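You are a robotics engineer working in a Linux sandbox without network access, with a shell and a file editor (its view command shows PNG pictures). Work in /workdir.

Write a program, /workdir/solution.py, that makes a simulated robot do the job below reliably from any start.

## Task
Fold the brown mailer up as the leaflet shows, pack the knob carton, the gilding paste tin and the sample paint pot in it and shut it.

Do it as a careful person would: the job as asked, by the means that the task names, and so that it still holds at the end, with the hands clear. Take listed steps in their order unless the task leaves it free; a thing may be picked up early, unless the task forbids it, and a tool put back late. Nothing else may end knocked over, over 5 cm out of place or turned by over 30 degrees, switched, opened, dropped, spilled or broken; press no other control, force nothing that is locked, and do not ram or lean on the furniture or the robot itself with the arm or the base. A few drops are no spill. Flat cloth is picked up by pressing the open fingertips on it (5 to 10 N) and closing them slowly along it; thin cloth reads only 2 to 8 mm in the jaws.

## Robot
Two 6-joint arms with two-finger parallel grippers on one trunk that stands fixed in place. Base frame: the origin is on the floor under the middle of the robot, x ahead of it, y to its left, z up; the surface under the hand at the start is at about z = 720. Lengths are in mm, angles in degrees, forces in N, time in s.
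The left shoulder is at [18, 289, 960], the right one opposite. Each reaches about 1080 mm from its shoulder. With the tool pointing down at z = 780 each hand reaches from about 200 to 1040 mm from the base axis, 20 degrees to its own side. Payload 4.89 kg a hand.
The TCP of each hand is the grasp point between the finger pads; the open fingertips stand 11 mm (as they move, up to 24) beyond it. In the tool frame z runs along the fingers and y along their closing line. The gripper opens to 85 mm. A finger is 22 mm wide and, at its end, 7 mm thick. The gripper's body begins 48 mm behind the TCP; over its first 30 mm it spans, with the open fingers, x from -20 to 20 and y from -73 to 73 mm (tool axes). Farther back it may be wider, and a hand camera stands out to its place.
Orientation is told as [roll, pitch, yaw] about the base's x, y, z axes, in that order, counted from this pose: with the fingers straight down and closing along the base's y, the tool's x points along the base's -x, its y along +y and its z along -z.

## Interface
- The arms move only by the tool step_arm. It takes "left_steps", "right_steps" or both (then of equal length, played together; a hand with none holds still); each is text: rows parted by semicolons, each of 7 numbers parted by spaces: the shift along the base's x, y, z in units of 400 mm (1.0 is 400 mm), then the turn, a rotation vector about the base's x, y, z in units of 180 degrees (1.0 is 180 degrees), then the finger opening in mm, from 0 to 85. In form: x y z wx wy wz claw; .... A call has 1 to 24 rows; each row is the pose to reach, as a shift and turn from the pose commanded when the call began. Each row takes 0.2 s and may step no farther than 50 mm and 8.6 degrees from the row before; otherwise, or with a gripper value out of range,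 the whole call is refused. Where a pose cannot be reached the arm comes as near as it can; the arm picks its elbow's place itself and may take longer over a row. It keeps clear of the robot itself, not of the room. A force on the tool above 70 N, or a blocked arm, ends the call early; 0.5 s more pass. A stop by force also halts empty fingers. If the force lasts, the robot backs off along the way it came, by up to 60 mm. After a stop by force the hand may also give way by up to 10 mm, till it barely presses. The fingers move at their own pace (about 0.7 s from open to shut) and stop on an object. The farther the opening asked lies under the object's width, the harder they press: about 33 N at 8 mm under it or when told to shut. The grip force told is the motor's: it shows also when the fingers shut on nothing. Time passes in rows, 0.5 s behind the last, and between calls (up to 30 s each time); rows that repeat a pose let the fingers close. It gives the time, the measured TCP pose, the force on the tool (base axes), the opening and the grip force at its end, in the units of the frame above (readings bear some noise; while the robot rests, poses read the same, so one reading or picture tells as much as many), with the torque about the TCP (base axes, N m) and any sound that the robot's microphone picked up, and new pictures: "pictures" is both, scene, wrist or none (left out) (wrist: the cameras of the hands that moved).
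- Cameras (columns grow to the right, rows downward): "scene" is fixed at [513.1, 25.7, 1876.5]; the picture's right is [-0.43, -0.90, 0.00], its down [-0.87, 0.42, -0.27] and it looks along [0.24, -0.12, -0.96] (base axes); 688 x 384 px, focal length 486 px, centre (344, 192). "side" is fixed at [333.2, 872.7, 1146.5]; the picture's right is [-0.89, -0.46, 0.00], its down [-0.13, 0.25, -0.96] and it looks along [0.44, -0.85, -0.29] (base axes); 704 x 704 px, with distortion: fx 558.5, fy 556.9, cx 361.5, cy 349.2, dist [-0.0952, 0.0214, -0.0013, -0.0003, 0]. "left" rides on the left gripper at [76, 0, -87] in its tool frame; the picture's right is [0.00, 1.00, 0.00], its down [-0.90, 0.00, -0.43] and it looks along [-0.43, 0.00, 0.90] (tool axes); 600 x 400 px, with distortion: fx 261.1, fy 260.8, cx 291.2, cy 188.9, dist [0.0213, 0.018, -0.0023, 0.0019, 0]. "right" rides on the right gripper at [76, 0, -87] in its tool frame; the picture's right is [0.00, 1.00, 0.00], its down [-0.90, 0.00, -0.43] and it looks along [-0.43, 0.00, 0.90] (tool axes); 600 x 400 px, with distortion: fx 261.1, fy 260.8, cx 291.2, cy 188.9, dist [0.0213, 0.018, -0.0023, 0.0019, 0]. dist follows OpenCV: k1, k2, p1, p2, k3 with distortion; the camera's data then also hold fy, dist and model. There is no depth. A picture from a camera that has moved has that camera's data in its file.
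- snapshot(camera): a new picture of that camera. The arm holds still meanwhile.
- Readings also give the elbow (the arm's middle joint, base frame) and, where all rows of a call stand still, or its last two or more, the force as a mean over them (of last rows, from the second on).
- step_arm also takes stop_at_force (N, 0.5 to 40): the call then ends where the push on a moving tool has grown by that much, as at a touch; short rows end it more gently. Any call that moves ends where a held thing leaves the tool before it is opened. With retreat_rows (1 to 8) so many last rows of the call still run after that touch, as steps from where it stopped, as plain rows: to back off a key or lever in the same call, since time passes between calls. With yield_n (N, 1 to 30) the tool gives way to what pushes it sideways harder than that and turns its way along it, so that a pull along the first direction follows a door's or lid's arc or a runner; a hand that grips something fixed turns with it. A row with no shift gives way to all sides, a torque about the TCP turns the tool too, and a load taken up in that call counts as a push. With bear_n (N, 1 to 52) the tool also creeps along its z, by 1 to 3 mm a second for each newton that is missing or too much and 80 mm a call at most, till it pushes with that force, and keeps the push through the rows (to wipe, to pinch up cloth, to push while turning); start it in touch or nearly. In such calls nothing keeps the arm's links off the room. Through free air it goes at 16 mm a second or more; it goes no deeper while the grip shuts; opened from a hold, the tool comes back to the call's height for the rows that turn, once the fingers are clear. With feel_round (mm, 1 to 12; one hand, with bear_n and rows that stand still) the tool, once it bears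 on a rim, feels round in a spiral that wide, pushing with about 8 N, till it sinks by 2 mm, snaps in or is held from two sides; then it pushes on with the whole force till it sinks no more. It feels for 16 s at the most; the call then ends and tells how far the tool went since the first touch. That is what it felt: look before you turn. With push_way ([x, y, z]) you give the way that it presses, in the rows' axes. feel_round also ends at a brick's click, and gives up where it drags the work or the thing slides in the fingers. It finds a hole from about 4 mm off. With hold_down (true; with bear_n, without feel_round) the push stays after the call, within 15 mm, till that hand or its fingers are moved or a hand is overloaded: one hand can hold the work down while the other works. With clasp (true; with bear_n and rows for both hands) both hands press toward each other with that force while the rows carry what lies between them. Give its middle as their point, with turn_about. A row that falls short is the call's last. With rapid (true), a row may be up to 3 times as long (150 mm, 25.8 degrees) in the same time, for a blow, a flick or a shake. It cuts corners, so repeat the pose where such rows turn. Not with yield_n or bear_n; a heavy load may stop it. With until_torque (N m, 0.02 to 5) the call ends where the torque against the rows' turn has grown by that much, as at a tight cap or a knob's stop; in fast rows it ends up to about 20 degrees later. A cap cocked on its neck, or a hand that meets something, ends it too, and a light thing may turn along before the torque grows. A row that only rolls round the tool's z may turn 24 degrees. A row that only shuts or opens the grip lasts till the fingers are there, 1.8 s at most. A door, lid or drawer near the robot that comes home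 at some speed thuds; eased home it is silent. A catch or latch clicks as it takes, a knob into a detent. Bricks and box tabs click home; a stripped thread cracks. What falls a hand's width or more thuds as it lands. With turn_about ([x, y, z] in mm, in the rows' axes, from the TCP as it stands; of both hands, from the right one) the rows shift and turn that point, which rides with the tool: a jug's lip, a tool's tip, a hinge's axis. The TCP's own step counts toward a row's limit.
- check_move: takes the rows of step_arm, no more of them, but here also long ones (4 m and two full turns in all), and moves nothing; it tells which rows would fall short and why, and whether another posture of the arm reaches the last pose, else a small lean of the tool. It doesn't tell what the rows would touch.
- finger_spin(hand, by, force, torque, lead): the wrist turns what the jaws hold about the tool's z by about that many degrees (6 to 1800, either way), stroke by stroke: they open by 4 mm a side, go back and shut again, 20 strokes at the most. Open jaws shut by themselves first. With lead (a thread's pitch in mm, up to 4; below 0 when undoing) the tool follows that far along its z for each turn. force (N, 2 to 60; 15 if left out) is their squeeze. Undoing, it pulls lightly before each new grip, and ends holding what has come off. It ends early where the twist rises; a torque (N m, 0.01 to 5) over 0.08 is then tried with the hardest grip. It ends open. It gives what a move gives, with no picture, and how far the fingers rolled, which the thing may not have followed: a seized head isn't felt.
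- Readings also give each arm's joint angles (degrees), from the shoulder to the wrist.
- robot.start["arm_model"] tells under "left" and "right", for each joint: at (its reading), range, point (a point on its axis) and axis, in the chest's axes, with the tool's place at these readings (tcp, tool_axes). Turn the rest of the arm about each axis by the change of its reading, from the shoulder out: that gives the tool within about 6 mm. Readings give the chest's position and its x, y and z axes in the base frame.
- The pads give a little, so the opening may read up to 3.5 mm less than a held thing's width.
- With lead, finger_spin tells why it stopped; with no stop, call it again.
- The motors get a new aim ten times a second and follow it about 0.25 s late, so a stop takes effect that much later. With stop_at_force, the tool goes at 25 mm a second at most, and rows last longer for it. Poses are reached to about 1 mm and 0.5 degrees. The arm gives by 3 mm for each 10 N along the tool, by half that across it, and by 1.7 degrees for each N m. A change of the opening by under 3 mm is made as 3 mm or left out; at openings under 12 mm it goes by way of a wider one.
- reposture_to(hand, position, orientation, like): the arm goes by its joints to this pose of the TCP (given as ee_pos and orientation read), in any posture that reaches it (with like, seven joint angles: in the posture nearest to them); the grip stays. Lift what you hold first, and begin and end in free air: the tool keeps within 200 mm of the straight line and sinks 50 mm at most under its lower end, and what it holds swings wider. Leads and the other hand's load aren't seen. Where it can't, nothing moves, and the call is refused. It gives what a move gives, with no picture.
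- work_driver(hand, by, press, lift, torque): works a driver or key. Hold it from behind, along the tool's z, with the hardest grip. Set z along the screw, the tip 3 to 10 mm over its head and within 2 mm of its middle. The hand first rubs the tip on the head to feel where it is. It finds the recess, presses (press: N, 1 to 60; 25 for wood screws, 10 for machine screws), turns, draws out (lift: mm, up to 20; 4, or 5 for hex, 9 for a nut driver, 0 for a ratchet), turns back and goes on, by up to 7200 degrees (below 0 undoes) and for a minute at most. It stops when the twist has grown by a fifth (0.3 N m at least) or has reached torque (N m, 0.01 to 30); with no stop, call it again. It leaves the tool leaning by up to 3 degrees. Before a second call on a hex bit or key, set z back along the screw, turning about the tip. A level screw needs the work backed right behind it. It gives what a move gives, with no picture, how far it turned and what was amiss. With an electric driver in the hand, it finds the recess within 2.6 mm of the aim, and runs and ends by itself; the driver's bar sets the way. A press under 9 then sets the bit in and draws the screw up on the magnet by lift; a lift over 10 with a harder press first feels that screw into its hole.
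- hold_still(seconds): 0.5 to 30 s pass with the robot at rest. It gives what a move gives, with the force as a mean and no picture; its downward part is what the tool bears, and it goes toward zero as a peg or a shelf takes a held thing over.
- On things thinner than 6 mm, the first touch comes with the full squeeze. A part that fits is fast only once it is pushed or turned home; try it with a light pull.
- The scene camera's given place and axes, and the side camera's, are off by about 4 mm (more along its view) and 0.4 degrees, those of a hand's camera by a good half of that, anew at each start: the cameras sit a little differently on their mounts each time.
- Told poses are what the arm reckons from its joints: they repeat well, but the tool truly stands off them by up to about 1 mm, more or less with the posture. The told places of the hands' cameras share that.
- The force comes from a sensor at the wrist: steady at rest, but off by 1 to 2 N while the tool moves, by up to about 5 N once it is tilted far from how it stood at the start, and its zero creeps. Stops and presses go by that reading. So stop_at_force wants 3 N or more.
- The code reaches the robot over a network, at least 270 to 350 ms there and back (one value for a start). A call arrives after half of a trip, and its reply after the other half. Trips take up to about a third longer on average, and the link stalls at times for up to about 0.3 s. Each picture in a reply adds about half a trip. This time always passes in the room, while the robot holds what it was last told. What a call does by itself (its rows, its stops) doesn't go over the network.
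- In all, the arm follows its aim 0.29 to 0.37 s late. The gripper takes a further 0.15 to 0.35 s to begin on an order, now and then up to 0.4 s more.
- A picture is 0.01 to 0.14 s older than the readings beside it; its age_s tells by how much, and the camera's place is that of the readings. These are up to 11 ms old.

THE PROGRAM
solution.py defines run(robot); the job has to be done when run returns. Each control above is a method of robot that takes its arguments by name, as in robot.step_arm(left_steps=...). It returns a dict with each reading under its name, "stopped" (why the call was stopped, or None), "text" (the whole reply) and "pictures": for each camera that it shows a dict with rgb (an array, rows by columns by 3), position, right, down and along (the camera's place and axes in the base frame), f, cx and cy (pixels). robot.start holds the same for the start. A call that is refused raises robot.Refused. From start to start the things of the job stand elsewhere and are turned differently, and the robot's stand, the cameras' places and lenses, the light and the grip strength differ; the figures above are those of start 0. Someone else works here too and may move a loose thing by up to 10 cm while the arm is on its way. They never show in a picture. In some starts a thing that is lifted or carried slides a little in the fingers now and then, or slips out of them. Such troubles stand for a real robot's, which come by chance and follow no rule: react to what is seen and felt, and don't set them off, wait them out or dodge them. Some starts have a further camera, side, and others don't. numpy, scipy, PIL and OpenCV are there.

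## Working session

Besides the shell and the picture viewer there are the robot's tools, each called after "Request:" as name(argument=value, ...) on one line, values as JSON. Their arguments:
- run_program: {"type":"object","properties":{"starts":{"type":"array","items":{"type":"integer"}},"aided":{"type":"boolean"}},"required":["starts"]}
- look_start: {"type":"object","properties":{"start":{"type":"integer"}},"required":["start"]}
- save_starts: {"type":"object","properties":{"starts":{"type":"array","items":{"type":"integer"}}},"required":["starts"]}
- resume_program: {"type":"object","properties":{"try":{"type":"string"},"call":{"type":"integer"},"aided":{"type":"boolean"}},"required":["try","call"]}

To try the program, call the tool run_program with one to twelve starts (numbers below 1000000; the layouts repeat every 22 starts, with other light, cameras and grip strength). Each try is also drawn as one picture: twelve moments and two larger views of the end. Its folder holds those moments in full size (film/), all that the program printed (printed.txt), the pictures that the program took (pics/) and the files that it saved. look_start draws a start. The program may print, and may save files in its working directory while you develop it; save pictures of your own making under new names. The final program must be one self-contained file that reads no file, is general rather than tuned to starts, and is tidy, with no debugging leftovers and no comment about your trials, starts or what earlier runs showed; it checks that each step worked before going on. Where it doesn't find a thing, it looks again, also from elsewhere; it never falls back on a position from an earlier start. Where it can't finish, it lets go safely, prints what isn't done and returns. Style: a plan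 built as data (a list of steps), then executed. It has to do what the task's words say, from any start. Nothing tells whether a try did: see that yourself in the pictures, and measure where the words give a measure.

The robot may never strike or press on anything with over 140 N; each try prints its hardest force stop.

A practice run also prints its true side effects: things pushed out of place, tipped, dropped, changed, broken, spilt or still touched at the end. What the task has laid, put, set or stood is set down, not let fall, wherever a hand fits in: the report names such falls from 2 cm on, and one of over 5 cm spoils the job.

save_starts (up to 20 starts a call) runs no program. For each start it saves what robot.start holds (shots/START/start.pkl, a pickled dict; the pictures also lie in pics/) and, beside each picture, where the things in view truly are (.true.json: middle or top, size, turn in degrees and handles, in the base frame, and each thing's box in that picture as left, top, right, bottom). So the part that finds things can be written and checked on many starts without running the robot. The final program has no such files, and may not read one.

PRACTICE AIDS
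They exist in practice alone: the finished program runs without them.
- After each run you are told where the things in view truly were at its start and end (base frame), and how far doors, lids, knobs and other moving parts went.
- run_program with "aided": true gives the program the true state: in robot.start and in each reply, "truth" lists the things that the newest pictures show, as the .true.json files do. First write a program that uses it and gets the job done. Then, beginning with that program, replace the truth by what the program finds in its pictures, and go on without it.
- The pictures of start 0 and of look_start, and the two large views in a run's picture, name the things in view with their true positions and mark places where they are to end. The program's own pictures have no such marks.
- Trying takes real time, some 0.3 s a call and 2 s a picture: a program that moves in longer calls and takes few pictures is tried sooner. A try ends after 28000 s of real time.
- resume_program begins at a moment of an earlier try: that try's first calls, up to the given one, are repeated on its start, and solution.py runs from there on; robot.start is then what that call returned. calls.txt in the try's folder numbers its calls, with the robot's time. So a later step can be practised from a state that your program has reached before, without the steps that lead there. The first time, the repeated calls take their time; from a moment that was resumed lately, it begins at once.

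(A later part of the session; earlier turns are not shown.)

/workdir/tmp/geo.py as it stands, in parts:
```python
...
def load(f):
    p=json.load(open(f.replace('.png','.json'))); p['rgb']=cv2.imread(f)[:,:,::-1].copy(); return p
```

```bash
cd /workdir; cat tmp/kin.py; cat tmp/dry.py; cat tmp/p3.py; cat tmp/geo.py; cat tmp/mont.py
```

```text
import numpy as np, pickle
from scipy.spatial.transform import Rotation as Rot
R0=np.diag([-1.,1,-1])
def rv2m(v):
    t=np.linalg.norm(v)
    if t<1e-12: return np.eye(3)
    k=v/t; K=np.array([[0,-k[2],k[1]],[k[2],0,-k[0]],[-k[1],k[0],0]])
    return np.eye(3)+np.sin(t)*K+(1-np.cos(t))*K@K
J=[0,1,3,4,5,6]
class Kin:
    def __init__(s,m,chest=(0,0,960)):
        s.at=np.array(m['at'])[J]; s.rng=np.array(m['range'])[J]; s.pt=np.array(m['point'])[J]+chest
        s.ax=np.array(m['axis'])[J]; s.ax/=np.linalg.norm(s.ax,axis=1)[:,None]
        s.tcp=np.array(m['tcp'])+chest; s.Rt=Rot.from_matrix(np.array(m['tool_axes']).T).as_matrix(); s.q=s.at.copy()
    def fk(s,q):
        R=np.eye(3); t=np.zeros(3); P=[]; A=[]
        for i in range(6):
            p=R@s.pt[i]+t; a=R@s.ax[i]; P.append(p); A.append(a)
            Q=rv2m(a*np.radians(q[i]-s.at[i])); R=Q@R; t=Q@(t-p)+p
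        return R@s.tcp+t,R@s.Rt,np.array(P),np.array(A)
    def ik(s,p,R,q=None):
        q=(s.q if q is None else q).copy()
        for it in range(40):
            p0,Q,P,A=s.fk(q)
            e=np.r_[p-p0,200*Rot.from_matrix(R@Q.T).as_rotvec()]
            if np.linalg.norm(e)<0.05: break
            Jm=np.vstack([np.cross(A,p0-P).T,200*A.T])
            d=np.degrees(np.linalg.solve(Jm.T@Jm+25*np.eye(6),Jm.T@e))
            d*=min(1,15/np.abs(d).max())
            q=np.clip(q+d,s.rng[:,0]+3,s.rng[:,1]-3)
        return q,np.linalg.norm(e)
def hand_pts(g):
    """sample spheres (x,y,z,r) of the gripper in the tool frame"""
    h=g/2; ly=h-5.5; lz=np.sqrt(57.5**2-ly**2); zj=60.9+lz-138.4; tip=zj+45
    S=[]
    for sg in(-1,1):
        for z in np.linspace(tip-3.5,tip-34,7):
            for x in(-7.5,0,7.5): S.append((x,sg*(h+3.5),z,3.5))
        for z in np.linspace(tip-11,tip-34,5):
            for x in(-5,5): S.append((x,sg*(h+8.5),z,4.5))
        a=np.array([h+7.6,zj]); b=np.array([h+25.6,zj-6.5]); c=np.array([55.5+(62-55.5)*min(1,g/45),-64-24*g/85]); d=np.array([13.2,-77.5])
        for t in np.linspace(0,1,4):
            for x in(-8,8): S.append((x,sg*(a+(b-a)*t)[0],(a+(b-a)*t)[1],6.5))
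        for t in np.linspace(0,1,7):
            for x in(-8,8): S.append((x,sg*(b+(c-b)*t)[0],(b+(c-b)*t)[1],7))
            for x in(-13,13): S.append((x,sg*(a+(d-a)*t)[0],(a+(d-a)*t)[1],6.5))
        for z in(-78,-95,-112):
            for x in(-18,18): S.append((x,sg*24,z,18))
    S+=[(0,0,-135,40),(0,0,-160,40),(0,0,-190,40),(84,0,-104,22),(55,0,-120,12),(-55,0,-110,20)]
    return np.array(S)
def body(k,q,g):
    p,R,P,A=k.fk(q); H=hand_pts(g)
    S=[np.c_[p+H[:,:3]@R.T,H[:,3]]]
    z=R[:,2]; w3=P[5]-z*100; w2=P[4]; w1=P[3]
    n2=(w3-w2)/np.linalg.norm(w3-w2); n1=(w2-w1)/np.linalg.norm(w2-w1)
    for a,b,r in((w3+z*50,w3-z*25,42),(w3,w2-n2*25,42),(w2,w1-n1*25,42),(w1,P[2],42),(P[2],P[1],58)):
        n=int(np.linalg.norm(b-a)/25)+2
        S.append(np.c_[a+(b-a)*np.linspace(0,1,n)[:,None],np.full(n,r)])
    return np.vstack(S)
class Mock:
    class Refused(Exception): pass
    def __init__(s,start=0,truth=None):
        s.start=pickle.load(open(f'/workdir/shots/{start}/start.pkl','rb'))
        s.k={h:Kin(s.start['arm_model'][h]) for h in('left','right')}
        s.cmd={h:s.k[h].fk(s.k[h].q)[:2] for h in s.k}; s.g={h:85. for h in s.k}; s.t=0; s.n=0; s.truth=truth; s.log=[]
        s.start['truth']=truth
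    def reply(s):
        r={'time':s.t,'stopped':None,'text':'','pictures':s.start['pictures'],'truth':s.truth}
        for h,k in s.k.items():
            p,R=k.fk(k.q)[:2]
            r[h+'_ee_pos']=[round(float(x),1) for x in p]; r[h+'_orientation']=[round(float(x),1) for x in Rot.from_matrix(R@R0).as_euler('xyz',degrees=True)]
            r[h+'_contact_force']=[0,0,0]; r[h+'_ft_torque']=[0,0,0]; r[h+'_gripper_width']=s.g[h]; r[h+'_grasp_force']=0
        return r
    def snapshot(s,camera): return s.reply()
    def hold_still(s,seconds): s.t+=seconds+.4; s.n+=1; return s.reply()
    def step_arm(s,left_steps=None,right_steps=None,**kw):
        rows={h:np.array([r.split() for r in t.split(';')],float) for h,t in(('left',left_steps),('right',right_steps)) if t}
        n=len(next(iter(rows.values()))); s.n+=1; base=dict(s.cmd); w={}
        for i in range(n):
            for h,r in rows.items():
                p=base[h][0]+400*r[i,:3]; R=rv2m(r[i,3:6]*np.pi)@base[h][1]
                assert np.linalg.norm(p-s.cmd[h][0])<=50 and np.degrees(Rot.from_matrix(R@s.cmd[h][1].T).magnitude())<=8.6,'step'
                q,e=s.k[h].ik(p,R); s.k[h].q=q; s.cmd[h]=(p,R); s.g[h]=r[i,6]
                if e>1: w[h+' short']=(round(e),q.round())
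                if abs(q[4]-90)>72: w[h+' near singular']=q.round()
            S={h:body(s.k[h],s.k[h].q,s.g[h]) for h in s.k}
            a,b=S['left'],S['right']
            d=(np.linalg.norm(a[:,None,:3]-b[None,:,:3],axis=2)-a[:,None,3]-b[None,:,3]).min()
            if d<20: w['gap']=min(w.get('gap',99),round(d))
            for h in rows:
                z=(S[h][:,2]-S[h][:,3]).min()
                if z<719: w[h+' low']=min(w.get(h+' low',999),round(z))
            s.log.append((s.n,{h:(s.cmd[h],s.g[h],s.k[h].q.copy()) for h in s.k}))
        if w: print('!!! call',s.n,w)
        s.t+=n*.2+.9
        return s.reply()
import sys; sys.path.insert(0,'tmp')
from kin import *
import importlib.util
sp=importlib.util.spec_from_file_location('sol','solution.py'); sol=importlib.util.module_from_spec(sp); sp.loader.exec_module(sol)
c=[float(x) for x in sys.argv[1:4]]
F=sol.Frame(c[:2],c[2])
T=[{'name':'brown mailer '+n if n!='brown mailer' else n,'centre':list(F.p(*p,1)),'yaw':c[2],'tilt':0} for n,p in dict(sol.PIV,**sol.FLAT).items()]
m=Mock(0,T); sol.run(m); print(m.t,m.n)
def run(robot):
    b=Bot(robot)
    T={t['name'].replace('brown mailer ',''):t for t in robot.start['truth']}
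    B=frame_of(T)
    xr=(0,-1,0)
    def P(a,r,t,gap=0):
        return B.tip((25,-56.5-r*cosd(a)-(1.5+gap)*sind(a),1.5+r*sind(a)-(1.5+gap)*cosd(a)),(0,sind(t),-cosd(t)),xr,off=(-11,0,23.5))
    out=[P(a,48,45) for a in (100,85,70,55,45)]
    b.go(right=out,v=20); angs(b)
    b.cmd['right']=b.meas('right')
    b.hold(3); angs(b)
    for a,hold in ((130,0),(130,6),(145,0),(160,0)):
        b.go(right=[P(x,48,45) for x in np.arange(60,a,15)]+[P(a,48,45)],v=15)
        F=b.F('right')@B.R-np.array([0.2,-4.4,-0.6])@B.R; an=now(b,'front wall')
        print('     a',a,'is',an,'rad %.1f tan %.1f'%(-F[1]*cosd(an)+F[2]*sind(an),-F[1]*sind(an)-F[2]*cosd(an))); angs(b)
        if hold: b.go(right=[(None,)]*24)
        b.go(right=[P(x,48,45) for x in np.arange(a-15,50,-15)],v=20); print('     back to',now(b,'front wall'))
import pickle, json, numpy as np, cv2, glob
def ray(p,uv):
    K=np.array([[p['f'],0,p['cx']],[0,p.get('fy',p['f']),p['cy']],[0,0,1]])
    n=cv2.undistortPoints(np.array(uv,float).reshape(-1,1,2),K,np.array(p.get('dist',np.zeros(5)),float)).reshape(-1,2)
    return n[:,:1]*np.array(p['right'])+n[:,1:]*np.array(p['down'])+np.array(p['along'])
def onz(p,uv,z=720):
    d=ray(p,uv); o=np.array(p['position'])
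    return o+d*((z-o[2])/d[:,2:])
def proj(p,P):
    P=np.array(P,float); sh=P.shape[:-1]
    d=P.reshape(-1,3)-np.array(p['position'])
    z=d@np.array(p['along']); x=d@np.array(p['right'])/z; y=d@np.array(p['down'])/z
    k=p.get('dist',np.zeros(5)); r2=x*x+y*y
    g=1+k[0]*r2+k[1]*r2*r2+k[4]*r2**3
    xd=x*g+2*k[2]*x*y+k[3]*(r2+2*x*x); yd=y*g+k[2]*(r2+2*y*y)+2*k[3]*x*y
    uv=np.stack([xd*p['f']+p['cx'],yd*p.get('fy',p['f'])+p['cy']],-1)
    uv[z<=1]=-1e4
    return uv.reshape(sh+(2,))
def ortho(p,x0,x1,y0,y1,z=720,s=1.0):
    xs=np.arange(x1,x0,-s); ys=np.arange(y1,y0,-s)
    X,Y=np.meshgrid(xs,ys,indexing='ij')
    uv=proj(p,np.stack([X,Y,X*0+z],-1)).astype(np.float32)
    return cv2.remap(p['rgb'],uv[...,0],uv[...,1],cv2.INTER_CUBIC)
def load(f):
    p=json.load(open(f.replace('.png','.json'))); p['rgb']=cv2.imread(f)[:,:,::-1].copy(); return p
import sys,cv2,numpy as np
out=sys.argv[1]; cols=int(sys.argv[2]); sc=float(sys.argv[3]); flip=int(sys.argv[4]); fs=sys.argv[5:]
ims=[]
for f in fs:
    im=cv2.imread(f)
    if flip: im=im[::-1,::-1].copy()
    im=cv2.resize(im,None,fx=sc,fy=sc,interpolation=cv2.INTER_CUBIC if sc>1 else cv2.INTER_AREA)
    cv2.putText(im,f.split('/')[-1][:-4],(5,16),0,0.55,(0,255,255),1); ims.append(im)
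H=max(i.shape[0] for i in ims); W=max(i.shape[1] for i in ims)
ims=[np.pad(i,((0,H-i.shape[0]),(0,W-i.shape[1]),(0,0))) for i in ims]
while len(ims)%cols: ims.append(ims[0]*0)
cv2.imwrite(out,np.vstack([np.hstack(ims[j:j+cols]) for j in range(0,len(ims),cols)]))
```

View /workdir/start0/pics/000_side.png

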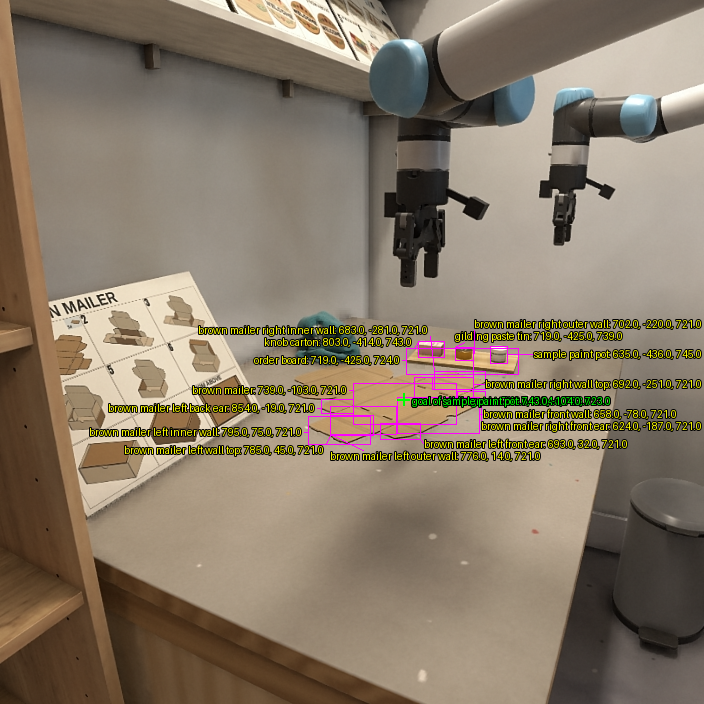

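```bash
cd /workdir; ls shots/0 shots/0/pics; python3 -c "
import json
for t in json.load(open('shots/0/pics/000_scene.true.json')): print(t)
" 2>&1 | cut -c1-420; ls runs/*/pics | head -80
```

```text
shots/0:
pics
start.pkl

shots/0/pics:
000_left.json
000_left.png
000_left.true.json
000_right.json
000_right.png
000_right.true.json
000_scene.json
000_scene.png
000_scene.true.json
000_side.json
000_side.png
000_side.true.json
time_s
things
runs/003_start0/pics:
000_left.json
000_left.png
000_right.json
000_right.png
000_scene.json
000_scene.png
000_side.json
000_side.png
001_left.json
001_left.png
002_left.json
002_left.png
003_left.json
003_left.png
005_left.json
005_left.png
006_left.json
006_left.png
007_left.json
007_left.png
009_left.json
009_left.png
011_left.json
011_left.png
013_left.json
013_left.png
014_left.json
014_left.png
015_left.json
015_left.png
016_left.json
016_left.png
016_scene.json
016_scene.png
018_left.json
018_left.png
018_scene.json
018_scene.png

runs/004_start0/pics:
000_left.json
000_left.png
000_right.json
000_right.png
000_scene.json
000_scene.png
000_side.json
000_side.png
009_scene.json
009_scene.png
011_scene.json
011_scene.png
012_right.json
012_right.png
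013_right.json
013_right.png
013_scene.json
013_scene.png
014_scene.json
014_scene.png
015_side.json
015_side.png

runs/005_start0/pics:
017_side.json
017_side.png
018_scene.json
018_scene.png
019_side.json
019_side.png
020_left.json
020_left.png
020_right.json
020_right.png
021_right.json
021_right.png
023_left.json
023_left.png
025_left.json
```

```bash
cd /workdir; python3 -c "
import json
for t in json.load(open('shots/0/pics/000_scene.true.json'))['things']: print(t)
" 2>&1 | cut -c1-420; python3 tmp/mont.py tmp/m.png 3 0.8 0 runs/003_start0/pics/00[5-9]_left.png runs/003_start0/pics/01[1-4]_left.png
```

```text
{'name': 'brown mailer', 'centre': [739.0, -103.0, 721.0], 'size': [186.0, 113.0, 3.0], 'yaw': -107.0, 'tilt': 0, 'foot_top_z': [720.0, 723.0], 'box': [312, 191, 394, 247]}
{'name': 'knob carton', 'centre': [803.0, -414.0, 743.0], 'size': [34.0, 60.0, 28.0], 'yaw': 97.0, 'tilt': 0, 'foot_top_z': [729.0, 757.0], 'box': [440, 127, 467, 156]}
{'name': 'brown mailer inside', 'top': [743.0, -104.0, 723.0], 'size': [142.0, 86.0], 'yaw': -107.0}
{'name': 'gilding paste tin', 'centre': [719.0, -425.0, 739.0], 'size': [43.0, 43.0, 21.0], 'yaw': 97.0, 'tilt': 0, 'foot_top_z': [729.0, 750.0], 'box': [464, 159, 483, 178]}
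{'name': 'sample paint pot', 'centre': [635.0, -436.0, 745.0], 'size': [40.0, 40.0, 33.0], 'yaw': 97.0, 'tilt': 0, 'foot_top_z': [729.0, 762.0], 'box': [486, 186, 506, 205]}
{'name': 'brown mailer left front ear', 'centre': [693.0, 32.0, 721.0], 'handles': [[703.0, 49.0, 721.0]], 'moves': 'turns', 'axis': [0.95, -0.3, 0.0], 'pivot': [683.0, 9.0, 721.0], 'now': -0.0, 'shut_open': [90.0, 0.0], 'box': [298, 248, 322, 270]}
{'name': 'brown mailer left wall top', 'centre': [785.0, 45.0, 721.0], 'moves': 'turns', 'axis': [0.95, -0.3, 0.0], 'pivot': [784.0, 41.0, 721.0], 'now': 0.0, 'shut_open': [90.0, 0.0], 'box': [286, 206, 293, 249]}
{'name': 'brown mailer left inner wall', 'centre': [795.0, 75.0, 721.0], 'handles': [[801.0, 95.0, 721.0]], 'moves': 'turns', 'axis': [0.95, -0.3, 0.0], 'pivot': [786.0, 48.0, 721.0], 'now': 0.0, 'shut_open': [90.0, 0.0], 'box': [262, 206, 291, 250]}
{'name': 'brown mailer left outer wall', 'centre': [776.0, 14.0, 721.0], 'moves': 'turns', 'axis': [0.95, -0.3, 0.0], 'pivot': [767.0, -14.0, 721.0], 'now': -0.0, 'shut_open': [90.0, 0.0], 'box': [288, 201, 318, 251]}
{'name': 'brown mailer front wall', 'centre': [658.0, -78.0, 721.0], 'moves': 'turns', 'axis': [0.3, 0.95, 0.0], 'pivot': [685.0, -86.0, 721.0], 'now': 0.0, 'shut_open': [90.0, 0.0], 'box': [319, 236, 397, 270]}
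{'name': 'brown mailer right inner wall', 'centre': [683.0, -281.0, 721.0], 'handles': [[677.0, -301.0, 721.0]], 'moves': 'turns', 'axis': [-0.95, 0.3, 0.0], 'pivot': [691.0, -254.0, 721.0], 'now': 0.0, 'shut_open': [90.0, 0.0], 'box': [412, 187, 443, 231]}
{'name': 'brown mailer left back ear', 'centre': [854.0, -19.0, 721.0], 'handles': [[856.0, 1.0, 721.0]], 'moves': 'turns', 'axis': [0.95, -0.3, 0.0], 'pivot': [848.0, -43.0, 721.0], 'now': 0.0, 'shut_open': [90.0, 0.0], 'box': [290, 180, 313, 203]}
{'name': 'order board', 'centre': [719.0, -425.0, 724.0], 'size': [130.0, 260.0, 9.0], 'yaw': 97.0, 'tilt': 0, 'foot_top_z': [720.0, 729.0], 'box': [421, 117, 525, 227]}
{'name': 'brown mailer right wall top', 'centre': [692.0, -251.0, 721.0], 'moves': 'turns', 'axis': [-0.95, 0.3, 0.0], 'pivot': [694.0, -247.0, 721.0], 'now': 0.0, 'shut_open': [90.0, 0.0], 'box': [410, 189, 420, 231]}
{'name': 'brown mailer right front ear', 'centre': [624.0, -187.0, 721.0], 'handles': [[622.0, -207.0, 721.0]], 'moves': 'turns', 'axis': [-0.95, 0.3, 0.0], 'pivot': [630.0, -163.0, 721.0], 'now': -0.0, 'shut_open': [90.0, 0.0], 'box': [393, 234, 417, 259]}
{'name': 'brown mailer right outer wall', 'centre': [702.0, -220.0, 721.0], 'moves': 'turns', 'axis': [-0.95, 0.3, 0.0], 'pivot': [711.0, -192.0, 721.0], 'now': -0.0, 'shut_open': [90.0, 0.0], 'box': [387, 187, 418, 236]}
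```

View /workdir/tmp/m.png

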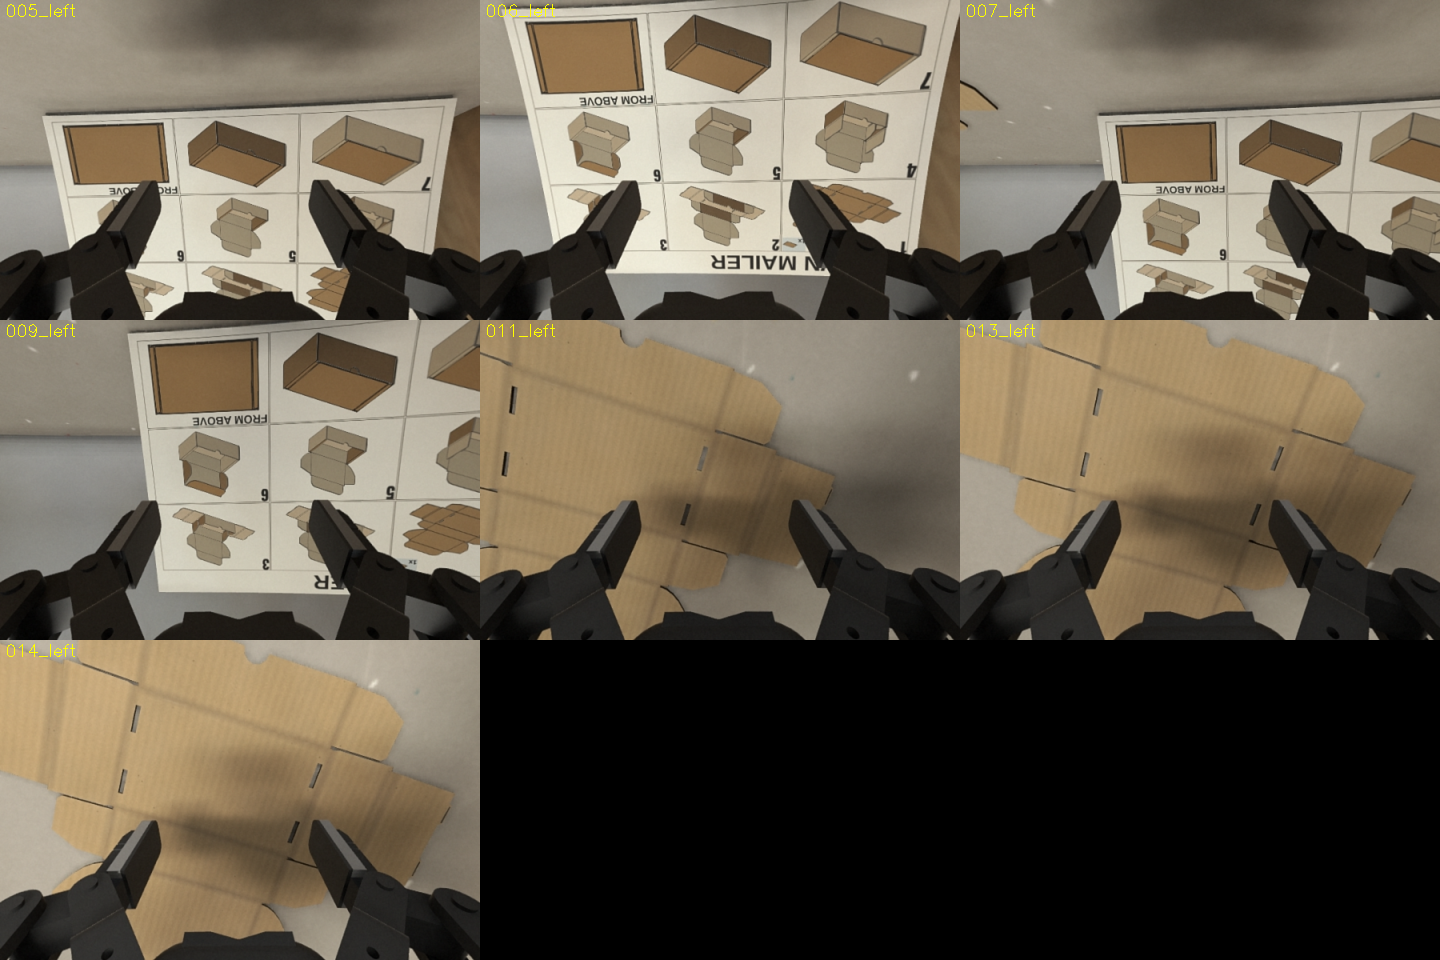

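```bash
cd /workdir; python3 -c "
import cv2
a=cv2.imread('runs/003_start0/pics/006_left.png')[::-1,::-1][40:400,10:590]
cv2.imwrite('tmp/m.png',cv2.resize(a,None,fx=2.4,fy=2.4,interpolation=cv2.INTER_CUBIC))"; cat runs/011_start0/printed.txt | tail -30 | cut -c1-250
```

```text
frame [591.8 -17. ] -103.54
t98.6/108 r [473.3, -14.8, 763.5] [-0.1, -45.1, -13.4] err [ 0.  -0.6  0.3] F [1.2, -3.8, 0.5] w 0.0 24.7  
   ANG ([592.0, -17.0, 721.0], -104.0, 0) {'bw': 0.0, 'fw': 71.8, 'lbe': 0.0, 'lfe': -1.1, 'low': 0.0, 'l': -0.0, 'rbe': 0.0, 'rfe': -1.1, 'rlw': 0.0, 'row': 0.0, 'rwt': -0.0}
t102.5/117 l [627.4, -38.3, 746.6] [-13.6, -7.7, -102.3] err [0. 0. 0.] F [3.1, 0.9, 29.4] w 0.0 22.9  
t102.5/117 r [473.4, -14.8, 763.4] [-0.1, -45.1, -13.3] err [ 0.1  0.  -0.1] F [0.9, -3.8, 0.7] w 0.0 24.9  
   ANG ([592.0, -17.0, 721.0], -104.0, 0) {'bw': 0.0, 'fw': 71.8, 'lbe': 0.0, 'lfe': -1.1, 'low': 0.0, 'l': -0.0, 'rbe': 0.0, 'rfe': -1.1, 'rlw': 0.0, 'row': 0.0, 'rwt': -0.0}
t104.8/123 r [535.5, -28.4, 768.4] [-0.1, -45.1, -13.4] err [-0.7  0.9  0.3] F [-3.3, -4.0, 0.6] w 0.0 23.2  
     a 130 is 129.4 rad -1.3 tan 3.5
   ANG ([592.0, -17.0, 721.0], -104.0, 0) {'bw': 0.0, 'fw': 129.4, 'lbe': 0.0, 'lfe': -1.1, 'low': 0.0, 'l': -0.0, 'rbe': 0.0, 'rfe': -1.1, 'rlw': 0.0, 'row': 0.0, 'rwt': -0.0}
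t106.9/128 r [479.1, -14.9, 768.4] [-0.1, -45.1, -13.3] err [-0.2  0.7 -0.4] F [0.3, -3.5, 0.5] w 0.0 24.9  
     back to 72.4
t109.2/134 r [535.3, -28.6, 767.8] [-0.1, -45.1, -13.3] err [-0.9  0.7 -0.3] F [-3.0, -3.9, 1.2] w 0.0 23.1  
     a 130 is 129.7 rad -0.7 tan 3.6
   ANG ([592.0, -17.0, 721.0], -104.0, 0) {'bw': 0.0, 'fw': 129.7, 'lbe': 0.0, 'lfe': -1.1, 'low': 0.0, 'l': -0.0, 'rbe': 0.0, 'rfe': -1.1, 'rlw': 0.0, 'row': 0.0, 'rwt': -0.0}
t115.1/149 r [535.4, -28.6, 767.7] [-0.1, -45.1, -13.4] err [-0.8  0.7 -0.4] F [-3.3, -3.5, 1.3] w 0.0 22.7  
t117.1/155 r [479.1, -15.5, 767.9] [-0.1, -45.1, -13.3] err [-0.2  0.1 -0.9] F [0.0, -3.9, 0.5] w 0.0 25.1  
     back to 74.0
t119.6/162 r [540.6, -29.8, 763.4] [-0.1, -44.8, -13.3] err [-4.1  1.6  4.3] F [-12.8, -2.7, 11.2] w 0.0 23.2  
     a 145 is 139.6 rad -2.3 tan 17.4
   ANG ([592.0, -17.0, 721.0], -104.0, 0) {'bw': 0.0, 'fw': 139.6, 'lbe': 0.0, 'lfe': -8.3, 'low': 0.0, 'l': -0.0, 'rbe': 0.0, 'rfe': -8.3, 'rlw': 0.0, 'row': 0.0, 'rwt': -0.0}
t121.9/168 r [479.1, -15.1, 768.1] [-0.1, -45.1, -13.3] err [-0.2  0.5 -0.7] F [0.3, -4.3, -0.1] w 0.0 24.8  
     back to 77.6
t124.7/176 r [542.6, -30.3, 760.6] [0.0, -45.0, -13.3] err [-8.1  2.5 12.4] F [-24.9, -3.7, 31.4] w 0.0 23.3  
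     a 160 is 146.5 rad -2.8 tan 40.2
   ANG ([592.0, -17.0, 721.0], -104.0, 0) {'bw': 0.0, 'fw': 146.5, 'lbe': 0.0, 'lfe': -23.7, 'low': 0.0, 'l': -0.0, 'rbe': 0.0, 'rfe': -23.7, 'rlw': 0.0, 'row': 0.0, 'rwt': 0.0}
t127.2/183 r [487.3, -17.8, 756.1] [0.0, -45.1, -13.9] err [  8.   -2.2 -12.7] F [0.3, -3.9, -0.1] w 0.0 24.8  
     back to 83.2
```

View /workdir/tmp/m.png

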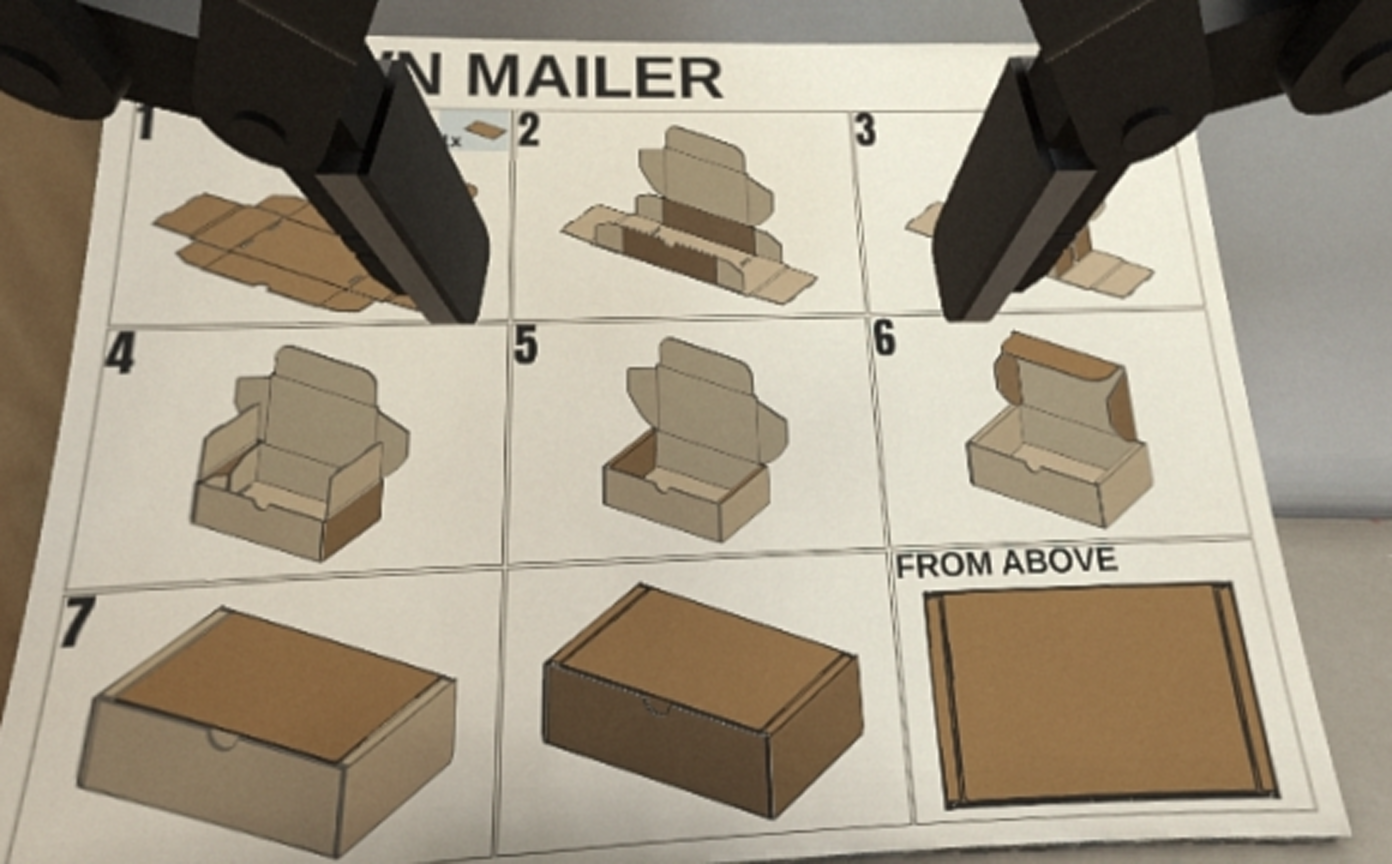

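```bash
cd /workdir; cat tmp/p2.py; cat runs/010_start0/printed.txt | cut -c1-200 | tail -50; cat runs/011_start0/calls.txt | cut -c1-100 | tail -32
```

```text
def run(robot):
    b=Bot(robot)
    m=[t for t in robot.start['truth'] if t['name']=='brown mailer'][0]
    c=np.array(m['centre'],float); yaw=m['yaw']+90
    b.go(left=[((500,400,950),)],right=[((c[0],c[1],850),rpy(0,0,yaw)),((c[0],c[1],745),)])
    b.go(right=[((c[0],c[1],725),)],v=4,stop_at_force=5)
    b.hold()
    p=b.cmd['right'][0]
    b.go(right=[(p,)]*5,bear_n=10)
    b.hold()
    p=b.cmd['right'][0]
    b.go(right=[((600,0,p[2]),)],v=10,bear_n=10)
    b.truth()
    p=b.cmd['right'][0]
    b.go(right=[((560,0,p[2]),rpy(0,0,0))],v=10,w=3,bear_n=10)
    b.truth()
    b.go(right=[((560,0,850),)],pictures='wrist')
    b.go(right=[((500,-300,900),)],pictures='both')
    b.truth(('scene','side'))
frame [592.  -16.6] -103.7
t62.8/108 r [472.0, -13.4, 781.2] [0.5, -54.8, -13.8] err [ 2.9 -1.  -3.3] F [0.0, -4.4, -0.5] w 0.0 24.7  
   ANG ([592.0, -17.0, 721.0], -104.0, 0) {'bw': 0.0, 'fw': 25.2, 'lbe': 0.0, 'lfe': 0.0, 'low': 0.0, 'l': -0.0, 'rbe': 0.0, 'rfe': 0.0, 'rlw': 0.0, 'row': 0.1, 'rwt': 0.0}
t65.6/114 l [627.5, -38.1, 746.6] [-13.6, -7.7, -102.3] err [0. 0. 0.] F [3.4, 1.1, 29.3] w 0.0 22.9  
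t65.6/114 r [472.0, -13.3, 781.1] [0.5, -54.7, -13.7] err [ 2.9 -0.9 -3.4] F [0.2, -4.4, -0.6] w 0.0 24.7  
   ANG ([592.0, -17.0, 721.0], -104.0, 0) {'bw': 0.0, 'fw': 25.2, 'lbe': 0.0, 'lfe': 0.0, 'low': 0.0, 'l': -0.0, 'rbe': 0.0, 'rfe': 0.0, 'rlw': 0.0, 'row': 0.1, 'rwt': 0.0}
t67.9/120 r [461.4, -10.1, 744.4] [0.2, -44.5, -13.5] err [0.  0.4 2.2] F [-9.5, -2.5, 15.2] w 0.0 24.9  
t70.3/126 r [492.5, -18.4, 770.1] [0.0, -44.2, -13.3] err [ 2.3 -0.9 -4.8] F [-4.2, -3.0, -3.6] w 0.0 23.2  
     a 70 is 70.8 rad -2.3 tan 4.4
t72.2/131 r [471.9, -13.5, 753.3] [0.0, -44.6, -13.4] err [ 3.5 -1.3 -3.3] F [0.7, -4.3, 1.0] w 0.0 23.8  
     back to 37.5
t74.7/138 r [507.7, -22.1, 774.7] [0.0, -44.3, -13.3] err [ 1.7 -0.7 -3.6] F [-4.6, -2.5, -2.0] w 0.0 22.9  
     a 90 is 93.1 rad -2.2 tan 3.8
t76.6/143 r [482.9, -16.0, 765.6] [0.1, -44.5, -13.4] err [ 3.4 -1.1 -3.2] F [0.7, -3.8, 0.5] w 0.0 24.9  
     back to 57.1
t79.1/149 r [520.8, -25.3, 774.3] [0.1, -44.4, -13.4] err [ 2.7 -1.  -2.8] F [-3.8, -2.5, -0.3] w 0.0 23.3  
     a 105 is 110.0 rad -1.3 tan 2.8
t80.9/155 r [493.0, -18.4, 771.7] [0.0, -44.5, -13.4] err [ 2.8 -0.9 -3.2] F [0.0, -3.0, -0.4] w 0.0 22.7  
     back to 73.1
t83.4/162 r [532.1, -27.5, 769.6] [0.1, -44.5, -13.4] err [ 2.6 -0.4 -3.1] F [-3.8, -2.1, 0.6] w 0.0 23.0  
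     a 120 is 125.1 rad -1.3 tan 3.0
t85.3/167 r [504.8, -21.4, 774.5] [0.0, -44.5, -13.4] err [ 2.8 -1.  -3.5] F [-0.5, -3.0, 0.2] w 0.0 22.9  
     back to 89.3
t87.9/174 r [540.1, -29.5, 764.7] [0.0, -44.3, -13.5] err [ 0.7  0.  -0.6] F [-9.9, -3.7, 4.5] w 0.0 23.1  
     a 135 is 136.7 rad -3.3 tan 9.3
t90.7/182 r [518.4, -24.2, 774.3] [0.0, -44.5, -13.4] err [ 4.3 -0.8 -3.6] F [-1.6, -4.1, 0.5] w 0.0 23.1  
     back to 106.9
t96.5/197 l [627.4, -38.3, 746.6] [-13.6, -7.7, -102.3] err [-0.1 -0.2  0. ] F [3.2, 0.8, 29.0] w 0.0 23.2  
t96.5/197 r [518.4, -24.1, 774.2] [0.0, -44.5, -13.4] err [ 4.3 -0.7 -3.7] F [-1.6, -4.3, 0.7] w 0.0 23.3  
   ANG ([592.0, -17.0, 721.0], -104.0, 0) {'bw': 0.0, 'fw': 106.9, 'lbe': 0.0, 'lfe': -1.1, 'low': 0.0, 'l': -0.0, 'rbe': 0.0, 'rfe': -1.1, 'rlw': 0.0, 'row': 0.0, 'rwt': -0.0}
31 53.1 s step_arm
32 54.4 s step_arm
33 55.6 s step_arm
34 56.9 s step_arm
35 58.3 s step_arm
36 59.8 s step_arm
37 61.3 s step_arm
38 62.8 s step_arm
39 65.6 s hold_still
40 67.9 s step_arm
41 70.3 s step_arm
42 72.2 s step_arm
43 74.7 s step_arm
44 76.6 s step_arm
45 79.1 s step_arm
46 80.9 s step_arm
47 83.4 s step_arm
48 85.3 s step_arm
49 87.9 s step_arm
50 90.7 s step_arm
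51 96.5 s hold_still
52 98.6 s step_arm
53 102.5 s hold_still
54 104.8 s step_arm
55 106.9 s step_arm
56 109.2 s step_arm
57 115.1 s step_arm
58 117.1 s step_arm
59 119.6 s step_arm
60 121.9 s step_arm
61 124.7 s step_arm
62 127.2 s step_arm
```

```bash
cd /workdir; cat runs/009_start0/printed.txt | cut -c1-170 | grep -v ANG | tail -42; ls runs/009_start0 runs/009_start0/film
```

```text
TRUTH ([590.0, -16.0, 721.0], -104.0, 0) {'bw': 0.0, 'fw': 0.1, 'lbe': 0.0, 'lfe': 0.0, 'low': 0.0, 'l': 0.0, 'rbe': 0.0, 'rfe': 0.0, 'rlw': 0.0, 'row': 0.1, 'rwt': 0.0}
frame [590.1 -15.7] -104.16
t35.4/22 r [457.6, -7.7, 743.9] [0.1, -0.1, -14.1] err [-0.3  0.4  0.3] F [-0.5, 0.0, 0.6] w 0.0 24.9  
t37.5/29 r [463.6, -9.7, 743.6] [0.1, 0.6, -14.1] err [-4.   0.8  0. ] F [-13.4, 3.8, 1.7] w 0.0 23.0  
t38.9/34 r [463.6, -9.9, 746.1] [0.1, 0.6, -14.0] err [-4.   0.7 -1.2] F [-9.9, 3.8, -1.7] w 0.0 23.0  
     a 4 is 2.4 rad 10.4 tan 2.1
t40.1/39 r [464.0, -10.0, 749.4] [0.1, 0.6, -14.1] err [-3.9  0.6 -1.5] F [-10.0, 3.5, -2.4] w 0.0 23.3  
     a 8 is 6.0 rad 10.2 tan 3.5
t41.4/43 r [464.5, -10.5, 753.5] [0.1, 0.7, -14.0] err [-3.9  0.3 -1. ] F [-10.8, 3.5, -2.8] w 0.0 22.7  
     a 12 is 9.8 rad 10.7 tan 4.7
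t42.8/47 r [465.1, -10.4, 756.5] [0.0, 0.7, -14.1] err [-4.1  0.5 -1.6] F [-12.0, 2.4, -1.9] w 0.0 22.6  
     a 16 is 12.1 rad 11.6 tan 4.4
t44.0/51 r [470.5, -11.2, 761.8] [0.1, -0.1, -14.1] err [0.3 0.  0.2] F [-1.2, 0.1, -0.5] w 0.0 25.2  
     a 20 is 0.0 rad 1.2 tan 0.5
t45.8/56 r [457.6, -7.9, 743.5] [0.1, -0.1, -14.1] err [-0.3  0.2 -0.1] F [-1.6, 0.2, 1.3] w 0.0 24.8  
t47.9/61 r [463.6, -9.6, 743.7] [0.1, 0.5, -14.0] err [-4.   0.9  0.1] F [-10.4, 2.4, 1.1] w 0.0 22.6  
t49.2/66 r [462.6, -9.5, 745.3] [-0.1, -3.5, -13.9] err [-3.5  0.7 -1.1] F [-10.1, 3.1, -0.8] w 0.0 23.3  
     a 4 is 2.6 rad 10.5 tan 1.3
t50.4/70 r [461.5, -9.2, 748.1] [0.0, -7.1, -14.3] err [-3.3  0.6 -1.1] F [-9.4, 2.0, -2.1] w 0.0 23.1  
     a 8 is 6.0 rad 9.3 tan 3.1
t51.9/74 r [460.4, -9.0, 750.5] [-0.1, -11.1, -14.1] err [-3.5  0.6 -1.2] F [-9.5, 2.6, -2.3] w 0.0 22.4  
     a 12 is 9.4 rad 9.3 tan 3.9
t53.1/78 r [459.7, -9.0, 753.2] [-0.1, -15.0, -13.9] err [-3.6  0.5 -1. ] F [-8.8, 2.8, -2.8] w 0.0 23.7  
     a 16 is 13.0 rad 8.4 tan 4.8
t54.4/82 r [459.0, -8.9, 755.1] [-0.1, -19.2, -13.8] err [-4.1  0.5 -1.4] F [-9.6, 1.7, -2.2] w 0.0 23.2  
     a 20 is 15.7 rad 8.8 tan 4.7
t55.6/86 r [459.5, -8.9, 759.1] [-0.2, -24.3, -14.1] err [-3.7  0.5  0. ] F [-11.2, -1.3, -0.7] w 0.0 23.1  
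     a 25 is 21.4 rad 9.6 tan 4.5
t56.9/91 r [460.0, -8.8, 761.4] [-0.2, -29.3, -14.0] err [-3.8  0.8  0. ] F [-10.6, 0.3, 0.3] w 0.0 23.7  
     a 30 is 25.6 rad 9.5 tan 4.2
t58.3/95 r [462.8, -9.7, 766.1] [-0.1, -39.6, -13.9] err [-3.7  0.6  1. ] F [-9.8, -1.6, 2.1] w 0.0 22.8  
     a 40 is 35.5 rad 8.6 tan 3.6
t59.8/100 r [467.5, -10.7, 769.6] [0.0, -50.1, -14.3] err [-3.6  0.7  2.1] F [-10.1, -2.4, 4.0] w 0.0 23.6  
     a 50 is 45.3 rad 9.3 tan 3.7
t61.3/104 r [474.2, -12.2, 771.9] [0.0, -60.4, -14.4] err [-3.3  0.8  3.4] F [-10.5, -3.7, 7.6] w 0.0 23.2  
     a 60 is 55.3 rad 11.5 tan 3.3
runs/009_start0:
calls.txt
film
film.png
pics
printed.txt
solution.py

runs/009_start0/film:
00_24s.png
01_29s.png
02_29s.png
03_33s.png
04_39s.png
05_44s.png
06_44s.png
07_49s.png
08_54s.png
09_60s.png
10_60s.png
11_62s.png
```

```bash
cd /workdir; sed -n '/^def run/,$p' runs/009_start0/solution.py; sed -n '/^def run/,$p' runs/008_start0/solution.py;  sed -n '/^def run/,$p' runs/010_start0/solution.py
```

```text
def run(robot):
    b=Bot(robot)
    B=frame_of(b.truth(('scene',)),True)
    xr=(0,-1,0); zr=(0,0,-1)
    b.go(right=[B.tip((25,-135,80),zr,xr,0),B.tip((25,-135,10),zr,xr,0),B.tip((25,-130,0.1),zr,xr)])
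    for pre,follow in ((5,0),(5,1)):
        b.go(right=[B.tip((25,-125+pre,0.1),zr,xr)],v=2)
        for a in (4,8,12,16,20,25,30,40,50,60):
            r=57.5-pre; t=a*follow
            z=(0,sind(t),-cosd(t))
            b.go(right=[B.tip((25,-56.5-r*cosd(a)-1.4*sind(a),1.5+r*sind(a)-1.4*cosd(a)),z,xr,off=(-11,0,23.5))],v=5,w=5)
            F=b.F('right')@B.R; an=now(b,'front wall')
            print('     a',a,'is',an,'rad %.1f tan %.1f'%(-F[1]*cosd(an)+F[2]*sind(an),-F[1]*sind(an)-F[2]*cosd(an)))
            if an<a-12: break
        if an>50: break
        b.go(right=[B.tip((25,-140,40),zr,xr,0),B.tip((25,-135,10),zr,xr,0),B.tip((25,-130,0.1),zr,xr)])
def run(robot):
    b=Bot(robot)
    B=frame_of(b.truth(('scene',)),True)
    zl=(0.15,-0.25,-1); zr=(0,0,-1); xr=(0,-1,0)
    b.go(left=[B.tip((15,35,60),zl,(-1,0,0),0),B.tip((15,35,10),zl,(-1,0,0),0)],right=[B.tip((25,-130,60),zr,xr,0),B.tip((25,-130,5),zr,xr,0)])
    b.go(left=[B.tip((15,35,-2),zl,(-1,0,0),0)],v=3,stop_at_force=4)
    b.go(left=[(None,)]*3,bear_n=30,hold_down=True)
    b.go(right=[B.tip((25,-130,-4),zr,xr,0)],v=3,stop_at_force=4)
    z=B.inv(b.cmd['right'][0])[2]-23.5+0.4
    for v in (-125,-124,-123): b.go(right=[B.tip((25,v,z),zr,xr)],v=2); b.say(['left'])
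    for a in (5,10,20,30,45,60):
        b.go(right=[B.tip((25,-123+57.5*(1-cosd(a))+3*sind(a),z+57.5*sind(a)),zr,xr)],v=4,pictures='wrist' if a in(30,) else None)
        angs(b)
    b.hold()
def run(robot):
    b=Bot(robot)
    T={t['name'].replace('brown mailer ',''):t for t in robot.start['truth']}
    B=frame_of(T)
    xr=(0,-1,0)
    def P(a,r,t,gap=0):
        return B.tip((25,-56.5-r*cosd(a)-(1.5+gap)*sind(a),1.5+r*sind(a)-(1.5+gap)*cosd(a)),(0,sind(t),-cosd(t)),xr,off=(-11,0,23.5))
    b.go(right=[P(58,70,55)],v=10); angs(b)
    b.hold(2); angs(b)
    a0=now(b,'front wall')
    b.go(right=[P(a0,72,45,10),P(a0,48,45,8)],v=15)
    for a in (70,90,105,120,135):
        b.go(right=[P(x,48,45) for x in np.arange(max(a0,45),a,8)]+[P(a,48,45)],v=10)
        F=b.F('right')@B.R; an=now(b,'front wall')
        print('     a',a,'is',an,'rad %.1f tan %.1f'%(-F[1]*cosd(an)+F[2]*sind(an),-F[1]*sind(an)-F[2]*cosd(an)))
        b.go(right=[P(a-15,48,45),P(a-35,48,45)],v=10); a0=now(b,'front wall'); print('     back to',a0)
    b.hold(5); angs(b)
```

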